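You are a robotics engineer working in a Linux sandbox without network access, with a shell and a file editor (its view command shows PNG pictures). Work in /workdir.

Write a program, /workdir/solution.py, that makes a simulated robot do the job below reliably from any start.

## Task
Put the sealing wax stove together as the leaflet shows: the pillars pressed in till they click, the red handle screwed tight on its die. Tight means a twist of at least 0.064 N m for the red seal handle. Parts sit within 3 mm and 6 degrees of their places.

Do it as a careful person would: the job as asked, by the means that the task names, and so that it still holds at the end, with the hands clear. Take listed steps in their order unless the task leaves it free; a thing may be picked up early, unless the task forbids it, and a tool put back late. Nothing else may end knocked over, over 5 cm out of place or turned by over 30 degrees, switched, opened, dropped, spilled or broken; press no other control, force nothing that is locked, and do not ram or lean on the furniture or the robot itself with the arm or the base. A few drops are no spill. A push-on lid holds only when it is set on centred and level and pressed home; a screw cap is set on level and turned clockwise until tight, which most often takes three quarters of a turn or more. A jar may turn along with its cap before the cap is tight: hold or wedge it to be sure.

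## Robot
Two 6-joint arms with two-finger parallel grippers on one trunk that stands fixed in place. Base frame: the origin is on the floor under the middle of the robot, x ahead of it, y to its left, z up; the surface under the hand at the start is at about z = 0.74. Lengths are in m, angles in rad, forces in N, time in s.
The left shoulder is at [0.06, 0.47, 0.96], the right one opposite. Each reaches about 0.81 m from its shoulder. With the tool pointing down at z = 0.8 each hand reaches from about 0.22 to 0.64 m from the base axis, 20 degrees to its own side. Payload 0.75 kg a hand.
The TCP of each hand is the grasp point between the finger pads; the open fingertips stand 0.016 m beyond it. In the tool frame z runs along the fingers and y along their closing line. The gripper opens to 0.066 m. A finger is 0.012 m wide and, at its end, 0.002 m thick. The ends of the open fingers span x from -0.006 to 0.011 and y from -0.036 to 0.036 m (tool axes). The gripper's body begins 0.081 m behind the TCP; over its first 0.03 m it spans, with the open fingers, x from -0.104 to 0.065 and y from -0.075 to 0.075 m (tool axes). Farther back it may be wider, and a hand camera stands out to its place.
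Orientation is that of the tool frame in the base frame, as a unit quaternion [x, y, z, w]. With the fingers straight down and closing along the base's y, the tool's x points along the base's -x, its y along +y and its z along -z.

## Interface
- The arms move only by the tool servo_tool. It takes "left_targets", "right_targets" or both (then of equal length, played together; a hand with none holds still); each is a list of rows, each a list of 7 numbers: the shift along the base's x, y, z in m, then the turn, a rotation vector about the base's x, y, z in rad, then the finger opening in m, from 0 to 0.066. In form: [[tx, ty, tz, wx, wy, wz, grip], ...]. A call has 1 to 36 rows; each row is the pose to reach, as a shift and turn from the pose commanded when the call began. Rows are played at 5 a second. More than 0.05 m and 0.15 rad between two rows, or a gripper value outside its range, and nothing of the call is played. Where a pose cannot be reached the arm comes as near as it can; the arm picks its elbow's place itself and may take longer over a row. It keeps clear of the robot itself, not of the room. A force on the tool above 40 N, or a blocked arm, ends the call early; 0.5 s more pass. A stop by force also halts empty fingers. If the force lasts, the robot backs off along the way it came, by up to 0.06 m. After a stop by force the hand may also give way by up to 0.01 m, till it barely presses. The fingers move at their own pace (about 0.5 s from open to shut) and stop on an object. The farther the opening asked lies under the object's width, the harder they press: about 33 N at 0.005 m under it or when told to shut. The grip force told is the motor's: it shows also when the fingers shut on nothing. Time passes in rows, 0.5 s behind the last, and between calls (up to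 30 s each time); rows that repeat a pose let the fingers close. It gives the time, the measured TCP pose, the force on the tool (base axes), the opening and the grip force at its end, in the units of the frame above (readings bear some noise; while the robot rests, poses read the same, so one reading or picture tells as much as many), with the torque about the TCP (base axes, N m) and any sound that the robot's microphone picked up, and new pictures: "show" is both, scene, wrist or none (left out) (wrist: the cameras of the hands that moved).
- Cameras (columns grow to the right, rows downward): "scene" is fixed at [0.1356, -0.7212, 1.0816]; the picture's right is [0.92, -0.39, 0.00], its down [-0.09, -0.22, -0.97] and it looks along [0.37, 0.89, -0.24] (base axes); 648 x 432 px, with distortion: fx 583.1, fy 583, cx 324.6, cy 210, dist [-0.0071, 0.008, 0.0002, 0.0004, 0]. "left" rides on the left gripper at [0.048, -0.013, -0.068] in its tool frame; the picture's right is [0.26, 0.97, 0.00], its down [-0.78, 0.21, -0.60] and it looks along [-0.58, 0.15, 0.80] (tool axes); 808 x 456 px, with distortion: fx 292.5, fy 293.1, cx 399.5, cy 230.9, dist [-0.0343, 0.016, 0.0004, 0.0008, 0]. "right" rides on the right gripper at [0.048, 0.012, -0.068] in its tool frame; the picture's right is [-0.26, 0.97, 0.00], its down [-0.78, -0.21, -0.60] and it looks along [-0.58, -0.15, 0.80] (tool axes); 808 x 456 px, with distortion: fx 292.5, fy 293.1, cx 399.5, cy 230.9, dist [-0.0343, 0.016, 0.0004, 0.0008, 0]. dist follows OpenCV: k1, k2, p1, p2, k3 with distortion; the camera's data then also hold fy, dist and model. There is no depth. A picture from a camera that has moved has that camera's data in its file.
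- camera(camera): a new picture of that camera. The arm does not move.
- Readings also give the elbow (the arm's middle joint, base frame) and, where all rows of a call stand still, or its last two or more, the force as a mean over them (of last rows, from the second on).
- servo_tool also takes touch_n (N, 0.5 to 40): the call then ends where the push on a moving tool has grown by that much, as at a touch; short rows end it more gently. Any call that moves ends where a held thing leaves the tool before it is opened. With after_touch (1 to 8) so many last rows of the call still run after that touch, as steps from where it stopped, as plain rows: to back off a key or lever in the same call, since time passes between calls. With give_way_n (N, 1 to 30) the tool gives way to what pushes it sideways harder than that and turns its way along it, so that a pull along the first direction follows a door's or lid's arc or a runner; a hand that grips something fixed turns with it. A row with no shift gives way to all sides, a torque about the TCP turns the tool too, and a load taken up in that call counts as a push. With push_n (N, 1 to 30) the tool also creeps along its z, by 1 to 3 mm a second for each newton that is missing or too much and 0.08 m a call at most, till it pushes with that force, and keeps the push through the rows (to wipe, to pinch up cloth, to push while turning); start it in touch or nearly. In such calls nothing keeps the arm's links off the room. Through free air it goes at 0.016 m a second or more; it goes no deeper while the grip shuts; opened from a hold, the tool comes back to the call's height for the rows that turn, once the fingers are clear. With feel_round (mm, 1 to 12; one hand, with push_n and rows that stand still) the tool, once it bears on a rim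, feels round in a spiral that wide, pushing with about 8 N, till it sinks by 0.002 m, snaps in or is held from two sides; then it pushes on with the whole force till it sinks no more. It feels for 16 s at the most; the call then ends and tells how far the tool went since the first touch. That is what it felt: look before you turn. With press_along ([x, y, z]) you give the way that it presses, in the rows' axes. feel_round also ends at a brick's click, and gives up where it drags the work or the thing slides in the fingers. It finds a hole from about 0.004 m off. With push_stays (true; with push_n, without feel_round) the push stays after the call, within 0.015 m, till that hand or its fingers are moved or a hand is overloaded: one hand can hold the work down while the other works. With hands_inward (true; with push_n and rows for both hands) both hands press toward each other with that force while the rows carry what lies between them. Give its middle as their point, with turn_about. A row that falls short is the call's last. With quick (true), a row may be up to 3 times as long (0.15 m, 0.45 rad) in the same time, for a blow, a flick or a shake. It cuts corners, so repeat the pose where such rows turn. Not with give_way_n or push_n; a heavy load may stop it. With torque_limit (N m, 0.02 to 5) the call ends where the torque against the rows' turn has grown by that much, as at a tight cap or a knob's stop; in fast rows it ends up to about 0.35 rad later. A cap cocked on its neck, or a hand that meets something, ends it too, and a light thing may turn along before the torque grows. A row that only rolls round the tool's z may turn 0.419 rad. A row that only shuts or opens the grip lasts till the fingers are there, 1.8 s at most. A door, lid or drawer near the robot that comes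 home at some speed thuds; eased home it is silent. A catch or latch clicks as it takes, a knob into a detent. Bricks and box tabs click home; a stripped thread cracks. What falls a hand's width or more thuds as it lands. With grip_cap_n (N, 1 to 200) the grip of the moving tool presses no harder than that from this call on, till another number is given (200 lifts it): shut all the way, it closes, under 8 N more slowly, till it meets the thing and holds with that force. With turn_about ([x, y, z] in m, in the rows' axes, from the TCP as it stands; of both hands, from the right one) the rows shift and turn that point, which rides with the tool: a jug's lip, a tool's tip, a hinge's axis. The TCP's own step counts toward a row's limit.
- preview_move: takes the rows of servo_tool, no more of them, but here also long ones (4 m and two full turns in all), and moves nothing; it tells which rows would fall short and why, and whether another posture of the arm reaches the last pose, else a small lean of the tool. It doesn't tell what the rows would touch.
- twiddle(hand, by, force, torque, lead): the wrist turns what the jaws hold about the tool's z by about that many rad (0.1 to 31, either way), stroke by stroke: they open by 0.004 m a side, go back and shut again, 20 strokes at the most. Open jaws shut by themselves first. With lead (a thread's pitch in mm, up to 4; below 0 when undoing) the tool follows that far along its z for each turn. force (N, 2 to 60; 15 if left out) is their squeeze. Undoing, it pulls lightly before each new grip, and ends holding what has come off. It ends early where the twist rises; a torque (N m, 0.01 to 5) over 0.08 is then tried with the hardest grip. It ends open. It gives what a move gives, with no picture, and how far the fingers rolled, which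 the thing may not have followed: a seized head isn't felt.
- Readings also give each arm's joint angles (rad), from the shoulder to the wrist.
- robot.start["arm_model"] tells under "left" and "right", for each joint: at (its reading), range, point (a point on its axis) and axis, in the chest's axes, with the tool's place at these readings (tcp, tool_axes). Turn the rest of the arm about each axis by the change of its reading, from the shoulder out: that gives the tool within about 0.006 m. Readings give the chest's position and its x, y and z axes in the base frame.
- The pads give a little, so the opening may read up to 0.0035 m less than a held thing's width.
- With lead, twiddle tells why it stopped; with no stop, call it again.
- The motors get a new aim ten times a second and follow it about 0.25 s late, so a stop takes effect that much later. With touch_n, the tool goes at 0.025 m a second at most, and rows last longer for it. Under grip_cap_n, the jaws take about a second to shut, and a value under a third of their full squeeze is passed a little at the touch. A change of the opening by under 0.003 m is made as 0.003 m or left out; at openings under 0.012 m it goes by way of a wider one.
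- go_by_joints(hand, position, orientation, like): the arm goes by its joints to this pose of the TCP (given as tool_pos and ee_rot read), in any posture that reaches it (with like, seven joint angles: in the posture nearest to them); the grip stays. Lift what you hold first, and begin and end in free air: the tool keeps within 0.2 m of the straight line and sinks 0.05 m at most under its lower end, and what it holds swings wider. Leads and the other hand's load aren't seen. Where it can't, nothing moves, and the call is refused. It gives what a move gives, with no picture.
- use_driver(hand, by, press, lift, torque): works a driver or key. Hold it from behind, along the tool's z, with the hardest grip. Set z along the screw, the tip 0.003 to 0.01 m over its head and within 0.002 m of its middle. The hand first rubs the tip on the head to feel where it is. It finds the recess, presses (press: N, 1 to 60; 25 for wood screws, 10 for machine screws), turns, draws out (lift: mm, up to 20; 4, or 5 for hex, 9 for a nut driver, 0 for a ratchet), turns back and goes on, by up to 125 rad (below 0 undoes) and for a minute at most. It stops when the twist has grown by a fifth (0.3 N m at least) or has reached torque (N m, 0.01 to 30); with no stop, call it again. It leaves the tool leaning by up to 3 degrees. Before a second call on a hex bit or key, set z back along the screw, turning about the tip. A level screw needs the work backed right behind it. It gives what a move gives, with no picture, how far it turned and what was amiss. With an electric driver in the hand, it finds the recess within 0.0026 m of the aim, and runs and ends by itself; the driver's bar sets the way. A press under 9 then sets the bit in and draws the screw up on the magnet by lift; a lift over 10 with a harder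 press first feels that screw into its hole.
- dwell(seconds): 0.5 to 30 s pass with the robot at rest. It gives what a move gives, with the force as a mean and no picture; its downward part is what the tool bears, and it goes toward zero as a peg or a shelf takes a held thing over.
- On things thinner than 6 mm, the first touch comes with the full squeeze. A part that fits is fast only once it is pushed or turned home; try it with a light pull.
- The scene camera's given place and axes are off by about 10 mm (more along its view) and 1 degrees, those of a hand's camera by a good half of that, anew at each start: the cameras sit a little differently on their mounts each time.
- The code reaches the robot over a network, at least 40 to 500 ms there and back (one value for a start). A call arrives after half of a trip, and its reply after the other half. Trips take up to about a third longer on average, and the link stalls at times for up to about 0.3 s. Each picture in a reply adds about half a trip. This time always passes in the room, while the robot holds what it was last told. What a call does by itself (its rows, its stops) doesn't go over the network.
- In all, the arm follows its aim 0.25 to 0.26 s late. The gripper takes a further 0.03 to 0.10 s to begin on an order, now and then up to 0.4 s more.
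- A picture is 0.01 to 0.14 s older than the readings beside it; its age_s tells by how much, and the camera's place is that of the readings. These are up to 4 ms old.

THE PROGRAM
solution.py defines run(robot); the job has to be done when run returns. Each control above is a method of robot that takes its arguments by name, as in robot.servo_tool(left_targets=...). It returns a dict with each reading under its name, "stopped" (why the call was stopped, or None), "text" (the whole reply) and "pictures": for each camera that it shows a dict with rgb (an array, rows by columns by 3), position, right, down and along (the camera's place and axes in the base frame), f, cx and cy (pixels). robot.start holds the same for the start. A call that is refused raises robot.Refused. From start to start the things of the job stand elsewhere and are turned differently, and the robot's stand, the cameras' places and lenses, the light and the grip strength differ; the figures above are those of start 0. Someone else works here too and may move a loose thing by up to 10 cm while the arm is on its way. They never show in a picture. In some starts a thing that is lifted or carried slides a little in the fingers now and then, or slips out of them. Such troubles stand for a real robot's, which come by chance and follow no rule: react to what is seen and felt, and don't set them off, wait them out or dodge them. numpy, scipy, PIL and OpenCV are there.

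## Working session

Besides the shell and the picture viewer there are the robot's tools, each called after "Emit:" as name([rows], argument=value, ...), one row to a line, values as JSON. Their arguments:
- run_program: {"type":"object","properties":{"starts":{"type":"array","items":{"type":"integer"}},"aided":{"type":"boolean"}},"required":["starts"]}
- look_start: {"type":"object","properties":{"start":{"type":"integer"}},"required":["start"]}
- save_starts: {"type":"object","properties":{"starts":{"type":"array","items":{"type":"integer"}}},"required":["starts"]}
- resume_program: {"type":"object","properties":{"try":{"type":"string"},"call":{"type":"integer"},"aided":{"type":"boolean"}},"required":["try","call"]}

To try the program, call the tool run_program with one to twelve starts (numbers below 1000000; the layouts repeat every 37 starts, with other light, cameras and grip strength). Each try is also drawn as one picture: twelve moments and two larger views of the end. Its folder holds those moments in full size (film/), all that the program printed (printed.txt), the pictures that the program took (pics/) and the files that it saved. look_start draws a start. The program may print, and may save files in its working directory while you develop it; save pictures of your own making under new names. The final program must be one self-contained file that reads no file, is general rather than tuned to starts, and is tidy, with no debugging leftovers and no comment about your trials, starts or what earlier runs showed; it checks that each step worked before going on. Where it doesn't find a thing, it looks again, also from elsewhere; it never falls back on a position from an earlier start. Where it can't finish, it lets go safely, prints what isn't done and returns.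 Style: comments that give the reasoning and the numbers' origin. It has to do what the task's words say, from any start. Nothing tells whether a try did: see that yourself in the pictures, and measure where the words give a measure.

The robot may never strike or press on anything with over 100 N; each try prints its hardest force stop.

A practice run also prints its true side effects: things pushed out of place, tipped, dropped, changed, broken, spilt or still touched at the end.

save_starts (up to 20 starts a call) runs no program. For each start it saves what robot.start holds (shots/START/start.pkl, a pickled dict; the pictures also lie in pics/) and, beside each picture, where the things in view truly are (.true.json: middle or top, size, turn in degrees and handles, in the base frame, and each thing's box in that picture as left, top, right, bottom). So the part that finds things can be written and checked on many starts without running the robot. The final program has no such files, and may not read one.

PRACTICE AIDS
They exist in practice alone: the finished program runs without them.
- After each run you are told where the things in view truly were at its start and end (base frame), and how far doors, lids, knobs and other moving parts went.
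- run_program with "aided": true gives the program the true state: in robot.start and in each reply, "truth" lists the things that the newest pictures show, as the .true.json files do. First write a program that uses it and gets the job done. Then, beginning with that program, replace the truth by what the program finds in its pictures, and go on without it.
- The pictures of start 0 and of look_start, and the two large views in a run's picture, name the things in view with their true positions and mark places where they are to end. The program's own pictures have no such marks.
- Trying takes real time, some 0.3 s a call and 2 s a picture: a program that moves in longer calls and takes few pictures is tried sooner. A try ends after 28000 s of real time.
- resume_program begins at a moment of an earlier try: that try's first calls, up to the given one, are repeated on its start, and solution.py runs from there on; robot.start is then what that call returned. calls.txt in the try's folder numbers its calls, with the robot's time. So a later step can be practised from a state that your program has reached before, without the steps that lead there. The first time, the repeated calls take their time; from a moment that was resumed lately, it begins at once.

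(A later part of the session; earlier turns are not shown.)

```bash
cd /workdir; ls; ls dev; wc -l dev/m_*.py dev/x_run.py dev/x_6.py; ls runs; grep -n -E ">>|turned|!!" runs/010_start5/printed.txt | cut -c1-220 | head -80
```

```text
dev
lay.py
pics
runs
shots
solution.py
start0
v
T4.pkl
T4b.pkl
build.py
f1.py
f2.py
g1.py
g2.py
g3.py
g4.py
k1.py
kin0.py
lg.py
m_arm.py
m_fit.py
m_geo.py
m_kin.py
m_model.py
m_plan.py
m_scene.py
m_view.py
m_work.py
o1.py
o2.py
o3.py
o4.py
o5.py
o6.py
t1.py
t2.py
x1.py
x2.py
x_3.py
x_4.py
x_5.py
x_6.py
x_base.py
x_common.py
x_run.py
  192 dev/m_arm.py
  192 dev/m_fit.py
  308 dev/m_geo.py
  153 dev/m_kin.py
  112 dev/m_model.py
  133 dev/m_plan.py
   68 dev/m_scene.py
   75 dev/m_view.py
  217 dev/m_work.py
  117 dev/x_run.py
   51 dev/x_6.py
 1618 total
004_start2
005_start2
006_start2
007_start2
008_start2
008_start5
009_start2
009_start5
010_start2
010_start5
64:   >> peck handle [-23. -69.  69.] 0 -87.0 die [-26. -71.  21.] 0 0.0 base [ 0. -0. 37.] -90.0 torque [-0.23, 0.28, 0.17] lag [-2. -1.  3. -3. -2.  8.] 32.9
68:   >> peck handle [-26. -71.  65.] 1 -87.0 die [-26. -71.  21.] 0 0.0 base [ 0. -0. 37.] -90.0 torque [-0.19, 0.23, 0.11] lag [  1.   3.   3. -12.   4.   9.] 32.9
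71:   >> turn handle [-25. -70.  64.] 0 -123.0 die [-25. -70.  21.] 0 -3.0 base [ 0. -0. 37.] -90.0 torque [0.29, -0.13, -0.01] lag [-4.  6. 11.  4.  4. -8.] 32.6
73:   >> turn handle [-25. -70.  64.] 0 -159.0 die [-25. -70.  21.] 0 -3.0 base [ 0. -0. 37.] -90.0 torque [0.22, -0.11, 0.21] lag [ -6.   5.  17.   4.  -2. -12.] 33.3
75:   >> turn handle [-25. -70.  64.] 0 165.0 die [-25. -70.  22.] 0 -3.0 base [ 0. -0. 37.] -90.0 torque [0.09, -0.2, 0.19] lag [ -6.  -2.  34.  -3. -10.  -7.] 32.6
82:   >> released handle [-25. -70.  63.] 0 165.0 die [-25. -70.  21.] 0 -3.0 base [ 0. -0. 37.] -90.0 torque [0.14, -0.2, 0.12] lag [ -2.  62. -25.   2.  14. -12.] 0.1
91:   >> shut handle [-26. -70.  64.] 1 165.0 die [-25. -70.  22.] 1 -3.0 base [ 0. -0. 37.] -90.0 torque [-0.13, 0.24, 0.07] lag [ -4.  29.  26.   2. -10. -10.] 32.8
93:   >> stroke limit 0.10 handle [-21. -69.  63.] 1 15.0 die [-22. -68.  22.] 1 0.0 base [ 2.  2. 37.] -89.0 torque [0.27, -0.22, 0.11] lag [ -6.  -7.  44.   8. -19.  -8.] 33.2
94:   turned 148.796947642277
96:   >> open handle [-23. -68.  63.] 0 15.0 die [-23. -68.  21.] 0 0.0 base [ 2.  2. 37.] -89.0 torque [-0.02, 0.03, 0.01] lag [-5.  9.  7.  5. -1. -1.] 0.0
99:   >> shut handle [-25. -69.  64.] 3 15.0 die [-23. -69.  22.] 3 0.0 base [ 2.  2. 37.] -89.0 torque [0.14, -0.32, -0.02] lag [ 1. 14.  2. -1.  4.  4.] 32.7
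101:   >> stroke limit 0.10 handle [-24. -67.  64.] 3 -136.0 die [-23. -68.  23.] 3 0.0 base [ 2.  2. 37.] -89.0 torque [0.17, -0.17, 0.06] lag [ 1.  4. 21.  3. -9. -4.] 33.7
102:   turned 148.76040794073765
104:   >> open handle [-23. -69.  62.] 0 -136.0 die [-23. -69.  21.] 0 1.0 base [ 2.  2. 37.] -89.0 torque [0.25, -0.18, 0.03] lag [ 0. 13.  5.  5.  3. -3.] 0.1
107:   >> shut handle [-25. -69.  63.] 3 -136.0 die [-23. -69.  22.] 3 1.0 base [ 2.  2. 37.] -89.0 torque [0.24, -0.15, 0.0] lag [ 0. 18. -5. -0.  5.  6.] 33.0
109:   >> stroke limit 0.10 handle [-25. -67.  64.] 4 71.0 die [-22. -68.  24.] 4 1.0 base [ 3.  3. 37.] -89.0 torque [0.31, -0.16, 0.05] lag [ -0. -12.  48.   9. -27.  -1.] 32.5
110:   turned 148.77510640137754
112:   >> open handle [-21. -68.  62.] 0 71.0 die [-21. -68.  21.] 0 1.0 base [ 3.  3. 37.] -89.0 torque [0.18, -0.04, 0.02] lag [-0. 21. -0.  0.  2. -2.] 0.2
115:   >> shut handle [-25. -68.  63.] 4 68.0 die [-22. -68.  22.] 4 1.0 base [ 3.  3. 37.] -89.0 torque [0.33, -0.27, -0.02] lag [-2. 18. -5. -7.  8.  5.] 33.2
117:   >> stroke limit 0.10 handle [-23. -67.  68.] 2 -82.0 die [-21. -67.  28.] 2 1.0 base [ 2.  2. 37.] -89.0 torque [0.07, -0.1, 0.02] lag [  3.  -4.  52.   7. -19.  -6.] 32.9
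118:   turned 148.41030088454673
120:   >> open handle [-22. -69.  61.] 0 -83.0 die [-22. -69.  22.] 0 1.0 base [ 2.  2. 37.] -89.0 torque [0.26, -0.13, 0.04] lag [  2.  -4.  32.   2. -17.   1.] 0.5
125:   >> shut handle [-25. -69.  62.] 4 -84.0 die [-23. -69.  22.] 4 1.0 base [ 2.  2. 37.] -89.0 torque [0.29, -0.27, -0.05] lag [-1. 14.  1. -2.  6.  3.] 32.8
127:   >> stroke limit 0.10 handle [-21. -68.  61.] 1 127.0 die [-21. -67.  22.] 1 1.0 base [ 3.  3. 37.] -89.0 torque [-0.11, 0.06, -0.04] lag [ -1.  -9.  51.  -4. -33.  -2.] 33.1
128:   turned 148.84740174338344
130:   >> open handle [-22. -70.  61.] 3 127.0 die [-22. -68.  22.] 3 1.0 base [ 3.  3. 37.] -89.0 torque [-0.28, 0.11, -0.04] lag [ -1. -11. 103.   3. -52.   8.] 0.2
133:   >> shut handle [-24. -67.  61.] 3 126.0 die [-22. -67.  22.] 3 0.0 base [ 3.  3. 37.] -89.0 torque [-0.12, 0.19, 0.04] lag [-4. 13.  7. -3. -7. -3.] 32.7
135:   >> stroke limit 0.10 handle [-21. -69.  61.] 2 -24.0 die [-21. -67.  22.] 2 1.0 base [ 4.  4. 37.] -89.0 torque [0.41, -0.51, 0.05] lag [ -1. -13.  37.   1. -30.   5.] 32.4
136:   turned 149.22366314016443
138:   >> open handle [-21. -66.  60.] 0 -24.0 die [-21. -66.  21.] 0 1.0 base [ 4.  4. 37.] -89.0 torque [0.23, -0.22, 0.06] lag [ -1. -17.  65.   0. -29.   8.] 0.2
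141:   >> shut handle [-25. -67.  61.] 6 -25.0 die [-21. -67.  23.] 6 1.0 base [ 4.  4. 37.] -89.0 torque [0.22, -0.17, 0.01] lag [ -1.  21. -11.  -1.  12.   2.] 33.5
142:91    !! None stopped in row 10 (right hand): the torque grew by the amount asked; the commanded pose is now the measured one
144:   >> stroke limit 0.10 handle [-21. -63.  65.] 3 -86.0 die [-20. -65.  26.] 3 0.0 base [ 4.  4. 37.] -89.0 torque [0.06, -0.14, 0.01] lag [0. 0. 0. 0. 0. 0.] 32.9
145:   turned 61.112259772250056
147:   >> open handle [-20. -66.  60.] 0 -83.0 die [-20. -66.  21.] 0 2.0 base [ 4.  4. 37.] -89.0 torque [0.2, -0.3, 0.0] lag [ -2.   2.  -4.   7.  13. -12.] 0.1
150:   >> shut handle [-20. -66.  60.] 1 -83.0 die [-20. -66.  22.] 1 2.0 base [ 4.  4. 37.] -89.0 torque [-0.26, 0.2, 0.06] lag [  -8.   42. -107.   19.   73.    0.] 26.1
152:   >> stroke limit 0.15 handle [-21. -66.  60.] 1 -84.0 die [-21. -66.  22.] 1 1.0 base [ 4.  4. 37.] -89.0 torque [0.34, -0.05, 0.07] lag [0. 0. 0. 0. 0. 0.] 25.7
153:   turned 142.0596788229796
155:   >> open handle [-27. -74.  62.] 13 -83.0 die [-22. -67.  24.] 13 1.0 base [ 4.  4. 37.] -89.0 torque [-0.02, 0.14, 0.03] lag [  3. -18.  46.  -2. -18.   4.] 0.1
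160:   >> shut handle [ -7. -74.  63.] 18 -87.0 die [-17. -67.  26.] 18 1.0 base [ 4.  4. 37.] -89.0 torque [0.2, -0.21, -0.08] lag [  2. -14.  57.  -3. -33.  -3.] 25.1
162:   >> stroke limit 0.23 handle [ -7. -74.  63.] 18 -87.0 die [-17. -67.  26.] 18 1.0 base [ 4.  4. 37.] -89.0 torque [-0.19, 0.11, -0.02] lag [  1. -16.  69.  -1. -26.   4.] 26.4
163:   turned 149.162220789691
165:   >> open handle [ -7. -74.  63.] 19 -87.0 die [-17. -67.  26.] 19 1.0 base [ 4.  4. 37.] -89.0 torque [-0.13, 0.13, -0.01] lag [  3. -26. 124.  -1. -53.   9.] 0.0
168:   >> shut handle [ 19. -67.  31.] 79 -87.0 die [-19. -67.  24.] 79 43.0 base [ 4.  4. 37.] -89.0 torque [0.26, -0.17, -0.02] lag [ -0.   0.  33.  -1. -14.  -4.] 25.7
170:   >> stroke limit 0.23 handle [ 19. -67.  31.] 79 -87.0 die [-19. -67.  24.] 79 43.0 base [ 4.  4. 37.] -89.0 torque [0.26, -0.12, 0.1] lag [ 1. 25. 15. -3. -6.  0.] 25.8
171:   turned 149.16141290770554
173:   >> open handle [ 19. -67.  31.] 79 -87.0 die [-19. -67.  24.] 79 43.0 base [ 4.  4. 37.] -89.0 torque [-0.22, 0.23, -0.08] lag [ 1. 15. 21. -4. -0. -1.] 0.0
176:   >> shut handle [ 19. -67.  31.] 79 -87.0 die [-19. -67.  24.] 79 43.0 base [ 4.  4. 37.] -89.0 torque [0.05, -0.21, 0.01] lag [  1. -12.  54.   1. -30.   1.] 25.6
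178:   >> stroke limit 0.23 handle [ 19. -67.  31.] 79 -87.0 die [-19. -67.  24.] 79 43.0 base [ 4.  4. 37.] -89.0 torque [0.17, -0.19, 0.05] lag [  3. -31.  95.   2. -38.   4.] 25.8
179:   turned 148.92862057027415
181:   >> open handle [ 19. -67.  31.] 79 -87.0 die [-19. -67.  24.] 79 43.0 base [ 4.  4. 37.] -89.0 torque [0.26, -0.09, 0.09] lag [  2. -20.  68.   2. -26.   7.] 0.1
184:   >> shut handle [ 19. -67.  31.] 79 -87.0 die [-19. -67.  24.] 79 43.0 base [ 4.  4. 37.] -89.0 torque [0.27, -0.12, -0.06] lag [  1.  -9.  51.  -1. -31.  -3.] 25.5
186:   >> stroke limit 0.23 handle [ 19. -67.  31.] 79 -87.0 die [-19. -67.  24.] 79 43.0 base [ 4.  4. 37.] -89.0 torque [-0.24, 0.12, -0.03] lag [  2.   4.  73.  -0. -30.   8.] 25.9
187:   turned 149.2680908463372
189:   >> open handle [ 19. -67.  31.] 79 -87.0 die [-19. -67.  24.] 79 43.0 base [ 4.  4. 37.] -89.0 torque [-0.14, 0.29, -0.1] lag [  2.  -3.  95.  -1. -39.   8.] 0.2
194:   >> shut handle [ 19. -67.  31.] 79 -87.0 die [-19. -67.  24.] 79 43.0 base [ 4.  4. 37.] -89.0 torque [-0.17, 0.27, 0.06] lag [ -1.  -5.  48.   1. -31.  -0.] 25.8
196:   >> stroke limit 0.23 handle [ 19. -67.  31.] 79 -87.0 die [-19. -67.  24.] 79 43.0 base [ 4.  4. 37.] -89.0 torque [0.27, -0.16, 0.08] lag [ 0. 29. -6. -0.  4. -3.] 25.7
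197:   turned 149.06325890326528
199:   >> open handle [ 19. -67.  31.] 79 -87.0 die [-19. -67.  24.] 79 43.0 base [ 4.  4. 37.] -89.0 torque [-0.18, 0.28, -0.03] lag [  0.  18.  51.   0. -19.   0.] 0.1
202:   >> shut handle [ 19. -67.  31.] 79 -87.0 die [-19. -67.  24.] 79 43.0 base [ 4.  4. 37.] -89.0 torque [-0.17, 0.22, 0.02] lag [ -0. -11.  57.  -0. -35.   1.] 25.3
204:   >> stroke limit 0.23 handle [ 19. -67.  31.] 79 -87.0 die [-19. -67.  24.] 79 43.0 base [ 4.  4. 37.] -89.0 torque [-0.15, 0.23, -0.06] lag [ -0.   3.  82.   1. -35.   3.] 25.6
205:   turned 149.00693312076564
207:   >> open handle [ 19. -67.  31.] 79 -87.0 die [-19. -67.  24.] 79 43.0 base [ 4.  4. 37.] -89.0 torque [0.25, -0.15, 0.11] lag [ -0. -18.  72.  -2. -29.   7.] 0.1
210:   >> shut handle [ 19. -67.  31.] 79 -87.0 die [-19. -67.  24.] 79 43.0 base [ 4.  4. 37.] -89.0 torque [-0.15, 0.27, 0.04] lag [ -2.  -7.  46.   2. -27.  -3.] 26.1
212:   >> stroke limit 0.23 handle [ 19. -67.  31.] 79 -87.0 die [-19. -67.  24.] 79 43.0 base [ 4.  4. 37.] -89.0 torque [-0.24, 0.1, -0.04] lag [ -0.  -1.  80.  -1. -31.   6.] 25.7
213:   turned 149.2388558750785
215:   >> open handle [ 19. -67.  31.] 79 -87.0 die [-19. -67.  24.] 79 43.0 base [ 4.  4. 37.] -89.0 torque [0.16, -0.01, 0.02] lag [  1.  -6.  46.  -4. -12.   3.] 0.0
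218:   >> shut handle [ 19. -67.  31.] 79 -87.0 die [-19. -67.  24.] 79 43.0 base [ 4.  4. 37.] -89.0 torque [0.2, -0.13, -0.01] lag [ -0.  -7.  48.  -3. -28.  -2.] 26.1
220:   >> stroke limit 0.23 handle [ 19. -67.  31.] 79 -87.0 die [-19. -67.  24.] 79 43.0 base [ 4.  4. 37.] -89.0 torque [0.14, -0.01, 0.04] lag [  1.  -8.  71.  -1. -20.   4.] 25.7
221:   turned 149.19157199648325
223:   >> open handle [ 19. -67.  31.] 79 -87.0 die [-19. -67.  24.] 79 43.0 base [ 4.  4. 37.] -89.0 torque [0.27, -0.15, 0.0] lag [ -0. -17.  72.  -1. -27.   9.] 0.0
```

```bash
cd /workdir/dev; cat m_geo.py m_view.py m_model.py
```

```text
from itertools import product

import cv2
import numpy as np
from scipy.spatial import ConvexHull
from scipy.spatial.transform import Rotation

MM = 1e-3
DEG = np.pi / 180
EX, EY, EZ = np.eye(3)


# ------------------------------------------------------------------ poses
# A pose is a 4x4 matrix.  A small change of pose is six numbers: a shift,
# then a rotation vector about a stated pivot, both in the outer frame.

def unit(v):
    v = np.asarray(v, float)
    return v / np.maximum(np.linalg.norm(v, axis=-1, keepdims=True), 1e-12)


def norm(v):
    return float(np.linalg.norm(v))


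def rot(vec):
    return cv2.Rodrigues(np.asarray(vec, float))[0]


def rotvec(R):
    return Rotation.from_matrix(R[:3, :3]).as_rotvec()


def pose(p=(0, 0, 0), R=np.eye(3)):
    """A pose from its place and axes; stacks of axes give a stack of poses."""
    T = np.zeros(np.shape(R)[:-2] + (4, 4))
    T[..., :3, :3], T[..., :3, 3], T[..., 3, 3] = R, p, 1
    return T


def inv(T):
    return pose(-T[:3, :3].T @ T[:3, 3], T[:3, :3].T)


def apply(T, X):
    return np.asarray(X, float) @ T[:3, :3].T + T[:3, 3]


def shifted(T, d):
    return pose(T[:3, 3] + d, T[:3, :3])


def backed(T, distance):
    """A tool pose drawn back along its fingers."""
    return shifted(T, -distance * T[:3, 2])


def nudged(T, d, pivot=None):
    """T shifted by d[:3] and turned by d[3:] about the pivot (its own origin)."""
    pivot = T[:3, 3] if pivot is None else pivot
    R = rot(d[3:])
    return pose(pivot + d[:3] + R @ (T[:3, 3] - pivot), R @ T[:3, :3])


def change(A, B, pivot=None):
    """The six numbers d for which nudged(A, d, pivot) is B."""
    pivot = A[:3, 3] if pivot is None else pivot
    D = B @ inv(A)
    return np.r_[apply(D, pivot) - pivot, rotvec(D)]


def angle(a, b):
    return float(np.arccos(np.clip(unit(a) @ unit(b), -1, 1)))


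def turn_onto(a, b):
    """The smallest rotation that takes direction a to direction b."""
    axis = np.cross(a, b)
    if norm(axis) < 1e-9:
        axis = np.cross(a, EX if abs(unit(a)[0]) < 0.9 else EY)
    return rot(unit(axis) * angle(a, b))


def wrap(a, period=2 * np.pi):
    return (a + period / 2) % period - period / 2


# ----------------------------------------------------------------- solids
# Each solid tells its edges as seen from an eye (points and tangents), which
# sight lines it blocks, and how far points are from it.

def along_line(a, b, step):
    n = max(2, int(norm(b - a) / step))
    t = (np.arange(n) + 0.5)[:, None] / n
    return a + t * (b - a), np.tile(unit(b - a), (n, 1))


def round_circle(centre, r, step):
    n = int(np.clip(2 * np.pi * r / step, 12, 90))
    a = (np.arange(n) + 0.5) * 2 * np.pi / n
    out = np.c_[np.cos(a), np.sin(a), np.zeros(n)]
    return centre + r * out, np.cross(EZ, out), out


def joined(pieces):
    pieces = [p for p in pieces if len(p[0])]
    if not pieces:
        return np.zeros((0, 3)), np.zeros((0, 3))
    return np.vstack([p[0] for p in pieces]), np.vstack([p[1] for p in pieces])


class Box:
    """A cuboid given by its spans along x, y and z, in mm."""

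    def __init__(self, x, y, z, foot=True):
        self.lo, self.hi = np.array([x, y, z], float).T * MM
        self.foot = foot
        self.centre, self.span = (self.lo + self.hi) / 2, norm(self.hi - self.lo) / 2

    def edges(self, eye, step):
        ends = (self.lo, self.hi)
        faces = (eye < self.lo, eye > self.hi)
        pieces = []
        for k in range(3):
            i, j = (k + 1) % 3, (k + 2) % 3
            for si in (0, 1):
                for sj in (0, 1):
                    a = self.lo.copy()
                    a[i], a[j] = ends[si][i], ends[sj][j]
                    on_foot = k != 2 and a[2] == self.lo[2]
                    if (faces[si][i] or faces[sj][j]) and (self.foot or not on_foot):
                        b = a.copy()
                        b[k] = self.hi[k]
                        pieces.append(along_line(a, b, step))
        return joined(pieces)

    def blocks(self, eye, X, grow):
        d = X - eye
        d[np.abs(d) < 1e-9] = 1e-9
        a, b = (self.lo - grow - eye) / d, (self.hi + grow - eye) / d
        near, far = np.minimum(a, b).max(1), np.maximum(a, b).min(1)
        return (near < far) & (near < 1) & (far > 0)

    def distance(self, X):
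        d = np.maximum(self.lo - X, X - self.hi)
        return np.linalg.norm(np.maximum(d, 0), axis=-1) + np.minimum(d.max(-1), 0)


class Lathe:
    """A solid turned about z: rows of (height, radius) in mm, from the foot up.

    rims lists the rows whose circle shows as an edge; the outline always does.
    """

    def __init__(self, profile, rims=None, at=(0, 0)):
        self.z, self.r = np.array(profile, float).T * MM
        self.rims = (0, len(profile) - 1) if rims is None else rims
        self.at = np.array([*at, 0.0]) * MM
        self.centre = self.at + (self.z[0] + self.z[-1]) / 2 * EZ
        self.span = np.hypot((self.z[-1] - self.z[0]) / 2, self.r.max())

    def edges(self, eye, step):
        eye = eye - self.at
        z, r = self.z, self.r
        away, bearing = max(np.hypot(*eye[:2]), 1e-6), np.arctan2(eye[1], eye[0])
        slope = np.diff(r) / np.diff(z)
        pieces = []
        for k, s in enumerate(slope):
            # The sight line grazes a cone where the surface normal is square to it.
            c = (r[k] + s * (eye[2] - z[k])) / away
            if abs(c) < 1:
                for a in bearing + np.array([-1, 1]) * np.arccos(c):
                    out = np.array([np.cos(a), np.sin(a), 0])
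                    pieces.append(along_line(r[k] * out + z[k] * EZ,
                                             r[k + 1] * out + z[k + 1] * EZ, step))
        for k in range(len(z)):
            X, T, out = round_circle(z[k] * EZ, r[k], step)
            sight = eye - X
            below = sight[:, 2] < 0 if k == 0 else ((out - slope[k - 1] * EZ) * sight).sum(1) > 0
            above = sight[:, 2] > 0 if k == len(z) - 1 else ((out - slope[k] * EZ) * sight).sum(1) > 0
            seen = below | above if k in self.rims else below != above
            pieces.append((X[seen], T[seen]))
        X, T = joined(pieces)
        return X + self.at, T

    def blocks(self, eye, X, grow):
        eye, X = eye - self.at, X - self.at
        d = X - eye
        d[np.abs(d) < 1e-9] = 1e-9
        z = self.z.copy()
        z[0] -= grow
        z[-1] += grow
        hit = np.zeros(len(X), bool)
        for k in range(len(z) - 1):
            s = (self.r[k + 1] - self.r[k]) / (self.z[k + 1] - self.z[k])
            a, b = (z[k] - eye[2]) / d[:, 2], (z[k + 1] - eye[2]) / d[:, 2]
            near, far = np.maximum(np.minimum(a, b), 0), np.minimum(np.maximum(a, b), 1)
            # Radius squared of the sight line less the cone's: a parabola in t.
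            r0, r1 = self.r[k] + grow + s * (eye[2] - self.z[k]), s * d[:, 2]
            A = (d[:, :2] ** 2).sum(1) - r1 ** 2
            B = d[:, :2] @ eye[:2] - r0 * r1
            C = eye[:2] @ eye[:2] - r0 ** 2
            low = np.minimum(np.maximum(-B / np.maximum(A, 1e-12), near), far)
            for t in (near, far, low):
                hit |= (near < far) & (A * t * t + 2 * B * t + C < 0)
        return hit

    def distance(self, X):
        X = X - self.at
        side = np.hypot(X[..., 0], X[..., 1]) - np.interp(X[..., 2], self.z, self.r)
        end = np.maximum(self.z[0] - X[..., 2], X[..., 2] - self.z[-1])
        return np.hypot(np.maximum(side, 0), np.maximum(end, 0)) + np.minimum(np.maximum(side, end), 0)


class Mark:
    """The rim of a hole in a level face (mm): an edge with no bulk of its own."""

    def __init__(self, x, y, z, radius, square=False, facing=1):
        self.centre, self.radius = np.array([x, y, z], float) * MM, radius * MM
        self.square, self.facing, self.span = square, facing, 0.0

    def edges(self, eye, step):
        if (eye[2] - self.centre[2]) * self.facing < 0:
            return joined([])
        if not self.square:
            return round_circle(self.centre, self.radius, step / 2)[:2]
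        c = self.centre + self.radius * np.array([[1, 1, 0], [-1, 1, 0], [-1, -1, 0], [1, -1, 0]])
        return joined([along_line(c[k - 1], c[k], step / 2) for k in range(4)])


class Hull:
    """The convex hull of some corners (mm); it hides and collides, but is not matched."""

    def __init__(self, corners):
        self.corners = np.array(corners, float) * MM
        planes = np.unique(ConvexHull(self.corners).equations.round(7), axis=0)
        self.normals, self.offsets = planes[:, :3], planes[:, 3]
        self.centre = self.corners.mean(0)
        self.span = np.linalg.norm(self.corners - self.centre, axis=1).max()

    def edges(self, eye, step):
        return joined([])

    def blocks(self, eye, X, grow):
        rate = (X - eye) @ self.normals.T
        rate[np.abs(rate) < 1e-9] = 1e-9
        t = (grow - self.offsets - self.normals @ eye) / rate
        return np.where(rate < 0, t, 0).max(1).clip(0) < np.where(rate > 0, t, 1).min(1).clip(None, 1)

    def distance(self, X):
        return (X @ self.normals.T + self.offsets).max(-1)


class Placed:
    """A solid moved to another pose within its body."""

    def __init__(self, solid, T):
        self.solid, self.T, self.back = solid, T, inv(T)
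        self.centre, self.span = apply(T, solid.centre), solid.span

    def edges(self, eye, step):
        X, T = self.solid.edges(apply(self.back, eye), step)
        return apply(self.T, X), T @ self.T[:3, :3].T

    def blocks(self, eye, X, grow):
        return self.solid.blocks(apply(self.back, eye), apply(self.back, X), grow)

    def distance(self, X):
        return self.solid.distance(apply(self.back, X))


class Body:
    """Solids that move together, with their pose T in the work frame."""

    def __init__(self, name, solids, T=None):
        self.name, self.solids = name, solids
        self.bulk = [s for s in solids if s.span > 0]
        self.T = np.eye(4) if T is None else T

    def edges(self, eye, step):
        """Edge points and tangents that face the eye, hidden or not."""
        X, T = joined([s.edges(apply(inv(self.T), eye), step) for s in self.solids])
        return apply(self.T, X), T @ self.T[:3, :3].T

    def blocks(self, eye, X, grow=-0.15 * MM):
        """Which points it hides; it is shrunk a little so as not to hide its own skin."""
        back = inv(self.T)
        eye, X = apply(back, eye), apply(back, X)
        sight = unit(X - eye)
        hit = np.zeros(len(X), bool)
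        for s in self.bulk:
            to = s.centre - eye
            near = to @ to - (sight @ to) ** 2 < (s.span + abs(grow)) ** 2
            if near.any():
                hit[near] |= s.blocks(eye, X[near], grow)
        return hit

    def distance(self, X):
        X = apply(inv(self.T), X)
        return np.min([s.distance(X) for s in self.bulk], axis=0)

    @property
    def middle(self):
        return apply(self.T, self.bulk[0].centre)

    def outline(self, step=5 * MM):
        """Points on its edges and outlines as seen from all round, in its own frame."""
        return np.vstack([s.edges(eye, step)[0] for s in self.bulk for eye in np.vstack([np.eye(3), -np.eye(3)])])
from m_geo import *
# --------------------------------------------------------------- pictures

class View:
    """One picture with its lens and, in T, the camera's pose (x right, y down)."""

    def __init__(self, picture):
        self.rgb = np.asarray(picture["rgb"]).astype(np.float32)
        self.smooth = cv2.GaussianBlur(self.rgb, (0, 0), 0.6)
        self.height, self.width = self.rgb.shape[:2]
        self.focal = np.array([picture["f"], picture.get("fy", picture["f"])])
        self.middle = np.array([picture["cx"], picture["cy"]])
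        self.dist = np.array(picture.get("dist", np.zeros(5)), float)
        axes = np.c_[picture["right"], picture["down"], picture["along"]]
        self.told = pose(picture["position"], Rotation.from_matrix(axes).as_matrix())
        self.T = self.told.copy()
        self.hidden = np.zeros((self.height, self.width), bool)

    @property
    def eye(self):
        return self.T[:3, 3]

    def pixels(self, C):
        """Pixels of points given in the camera's own frame."""
        z = np.maximum(C[..., 2], 1e-4)
        x, y = np.clip(C[..., 0] / z, -3, 3), np.clip(C[..., 1] / z, -3, 3)
        k1, k2, p1, p2, k3 = self.dist
        s = x * x + y * y
        k = 1 + s * (k1 + s * (k2 + s * k3))
        u = x * k + 2 * p1 * x * y + p2 * (s + 2 * x * x)
        v = y * k + 2 * p2 * x * y + p1 * (s + 2 * y * y)
        return np.stack([u, v], -1) * self.focal + self.middle

    def project(self, X):
        return self.pixels(apply(inv(self.T), X))

    def rays(self, uv):
        """Unit sight lines through these pixels, in the work frame."""
        uv = np.asarray(uv, float)
        xy = (uv - self.middle) / self.focal
        one = np.ones_like(xy[..., :1])
        for _ in range(8):
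            xy = xy + (uv - self.pixels(np.concatenate([xy, one], -1))) / self.focal * 0.9
        return unit(np.concatenate([xy, one], -1)) @ self.T[:3, :3].T

    def on_level(self, uv, z):
        d = self.rays(uv)
        return self.eye + d * ((z - self.eye[2]) / np.minimum(d[..., 2], -1e-3))[..., None]

    def shows(self, uv, margin=4):
        """Which pixels lie in the picture and off the hand's own fingers."""
        ok = ((uv > margin) & (uv < np.array([self.width, self.height]) - 1 - margin)).all(-1)
        at = np.where(ok[..., None], uv, 0).round().astype(int)
        return ok & ~self.hidden[at[..., 1], at[..., 0]]

    def colours(self, uv):
        uv = uv.astype(np.float32)
        return cv2.remap(self.smooth, uv[..., 0], uv[..., 1], cv2.INTER_LINEAR,
                         borderMode=cv2.BORDER_REPLICATE)

    def edges_across(self, uv, normal, reach, keep=3):
        """Offsets (px) and strengths of the best few edges on each normal."""
        s = np.arange(-reach - 2, reach + 2.01, 0.5)
        line = uv[:, None] + s[None, :, None] * normal[:, None]
        side = np.c_[-normal[:, 1], normal[:, 0]][:, None]
        profile = sum(self.colours(line + t * side) for t in (-1.5, -0.5, 0.5, 1.5)) / 4
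        # Steps count against the brightness around them, so shadow hides little.
        step = np.linalg.norm(profile[:, 4:] - profile[:, :-4], axis=2)
        level = 25 + (profile[:, 4:] + profile[:, :-4]).mean(2) / 2
        left, mid, right = step[:, :-2], step[:, 1:-1], step[:, 2:]
        peak = np.where((mid >= left) & (mid > right), mid / level[:, 1:-1], 0)
        best = np.argsort(-peak, axis=1)[:, :keep]
        left, mid, right, peak = (np.take_along_axis(a, best, 1) for a in (left, mid, right, peak))
        fine = 0.25 * (left - right) / np.minimum(left - 2 * mid + right, -1e-6)
        return s[3:-3][best] + np.clip(fine, -0.25, 0.25), peak
from m_view import *
# ------------------------------------------------------------------ the kit
# The work frame has its origin on the felt under the middle of the walnut base,
# x away from the robot, y to its left, z up.  All sizes are the kit's own, in mm,
# measured from close-up pictures.

BASE_TOP = 18
STOVE = (0, 50)
CORNERS = [(21, -21), (21, 21), (-21, -21), (-21, 21)]
POCKET = (-25, -70)
FORK = (0, -22)
FORK_SEAT = 66.5
RACK_SLOTS = [(-10, 210), (-80, 210), (-10, 270), (-80, 270)]
HOB_RAILS = (-140, 110)
STAND = (30, -240)
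FELT = ((-205, 105), (-315, 355))
TABLE = -7


def fixtures():
    """What is fixed on the project board; the cameras find their place by it."""
    rails = [Box((-175, -105), (110 + y - 3, 110 + y + 3), (0, 12), foot=False) for y in (-11, 11)]
    return [Body("felt", [Box(*FELT, (-0.01, 0), foot=False)]), Body("rails", rails),
            Body("rack", [Box((-105, 15), (185, 295), (0, 11), foot=False)]),
            Body("stand", [Box((10, 50), (-260, -220), (0, 14), foot=False), Mark(*STAND, 14, 9.35)]),
            Body("rest", [Box((-135, -105), (-221.6, -211.8), (0, 10), foot=False)])]


def base_shape():
    """The walnut base with its recesses and the spoon's fork; it lies loose on the felt."""
    sx, sy = STOVE
    solids = [Box((-50, 50), (-100, 100), (0, BASE_TOP), foot=False),
              Mark(sx, sy, BASE_TOP, 19.55), Mark(*POCKET, BASE_TOP, 12.6, square=True),
              Lathe([(BASE_TOP, 4.8), (23, 2.95), (64.4, 2.95)], rims=(0,), at=FORK),
              Box((-9.3, 9.3), (-24.9, -19.1), (64.4, FORK_SEAT))]
    solids += [Box(x, (-24.9, -19.1), (FORK_SEAT, 73), foot=False) for x in ((-9.3, -7.25), (7.25, 9.3))]
    return solids + [Mark(sx + x, sy + y, BASE_TOP, 3.2) for x, y in CORNERS]


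def rod(a, b, profile, rims=()):
    """A turned solid whose axis runs from a towards b (mm)."""
    return Placed(Lathe(profile, rims), pose(np.multiply(a, MM), turn_onto(EZ, np.subtract(b, a))))


def shape_of(kind):
    """A part's solids; its origin is the middle of its foot, z up when assembled."""
    if kind == "pillar":
        return [Lathe([(8, 5.9), (52, 5.9)]), Lathe([(0, 2.2), (1.3, 2.95), (8, 2.95)], rims=(0,)),
                Lathe([(52, 2.95), (58.7, 2.95), (60, 2.2)], rims=(2,))]
    if kind == "tea light":
        return [Lathe([(0, 18.9), (20, 19.2)])]
    if kind == "hob":
        marks = [Mark(x, y, z, r, facing=f) for z, f in ((0, -1), (5, 1))
                 for x, y, r in [(0, 0, 13.4)] + [(x, y, 3.6) for x, y in CORNERS]]
        return [Box((-28, 28), (-28, 28), (0, 5))] + marks
    if kind == "die":
        return [Box((-11.8, 11.8), (-11.8, 11.8), (0, 17.7)),
                Lathe([(17.7, 3.95), (25.5, 3.95), (27, 2.9)], rims=(2,))]
    if kind == "handle":
        return [Lathe([(0, 8.3), (12.1, 8.3), (24.6, 7.25), (46.6, 13.4), (60, 13.3), (67.8, 6.6)], rims=(0, 1))]
    # The spoon: its bowl with the wax in it, and along x the wire and the wooden grip.
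    return [Lathe([(0, 7.8), (11, 16.05)], rims=(1,)), Mark(0, 0, 11.4, 11.85),
            rod((16, 0, 11.3), (32.6, 0, 15.5), [(0, 1.2), (17, 1.2)]),
            rod((32.6, 0, 15.5), (41, 0, 15.8), [(0, 1.2), (8, 1.2)]),
            rod((0, 0, 15.8), (1, 0, 15.8), [(40.5, 3.85), (44.4, 5.9), (103, 5), (105.6, 3.8)], rims=(0,))]


# ----------------------------------------------------------------- the hand
# Tool frame, mm.  A finger is a wedge whose end is 9.7 wide about x = 2.6.
# Its cross-sections are: z, the span of x, and the span of y from its inner face.

PAD_X = 2.6 * MM
FINGER = [(16, (-2.2, 7.5), (0, 2.3)), (-20, (-15.1, 14.9), (3.4, 17.5)), (-38, (-21.5, 19), (5.2, 24.5)),
          (-46, (-24.5, 26), (6, 26)), (-54, (-27, 29), (7, 27.5)), (-70, (-20, 21), (8, 28))]
FINGER_LINES = [((7.47, -0.17, 16), (-2.17, -0.17, 16), 0.15, 0.85, 8),
                ((-2.17, -0.17, 16), (-18.66, 4.37, -30), 0.04, 1.0, 50),
                ((7.47, 2.27, 16), (14.85, 17.48, -20), 0.06, 0.9, 50)]


def on_finger(points, side, opening):
    """Points of one finger (mm, from its inner face) in the tool frame (m)."""
    return (np.array(points, float) * MM + opening / 2 * EY) * (1, side, 1)


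# The rest of the hand, as cross-sections (z, span of x, span of y): the fingers'
# rail, the hand camera, a second camera's housing opposite it, and the wrist.
HOUSINGS = [[(-70, (-40, 30), (-75, 75)), (-115, (-40, 30), (-75, 75))],
            [(-70, (35, 60), (-28, 28)), (-82, (30, 65), (-28, 28)), (-111, (30, 65), (-28, 28))],
            [(-92, (-98, -62), (-28, 28)), (-120, (-112, -40), (-28, 28)), (-142, (-100, -35), (-28, 28))],
            [(-115, (-35, 35), (-45, 45)), (-230, (-35, 35), (-35, 35))]]


def skin(sections, step):
    """Points about `step` apart on a solid lofted through these cross-sections."""
    def between_ends(a, b):
        return np.linspace(a, b, 2 + int(np.abs(np.subtract(b, a)).max() / step))

    rows = np.array([(z, *xs, *ys) for z, xs, ys in sections], float)
    points = []
    for k, (z, x0, x1, y0, y1) in enumerate(np.vstack([between_ends(a, b) for a, b in zip(rows, rows[1:])])):
        points += [(x, y, z) for x in between_ends(x0, x1) for y in between_ends(y0, y1)
                   if k == 0 or x in (x0, x1) or y in (y0, y1)]
    return np.array(points)


FINGER_SKIN = np.vstack([skin(FINGER[:2], 4), skin(FINGER[1:], 9)])
HOUSING_SKIN = np.vstack([skin(sections, 12) for sections in HOUSINGS]) * MM
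HAND_CORNERS = np.array([(x, y, z) for z, xs, ys in sum(HOUSINGS, []) for x in xs for y in ys]) * MM


def hand_skin(opening):
    return np.vstack([on_finger(FINGER_SKIN, side, opening) for side in (-1, 1)] + [HOUSING_SKIN])
```

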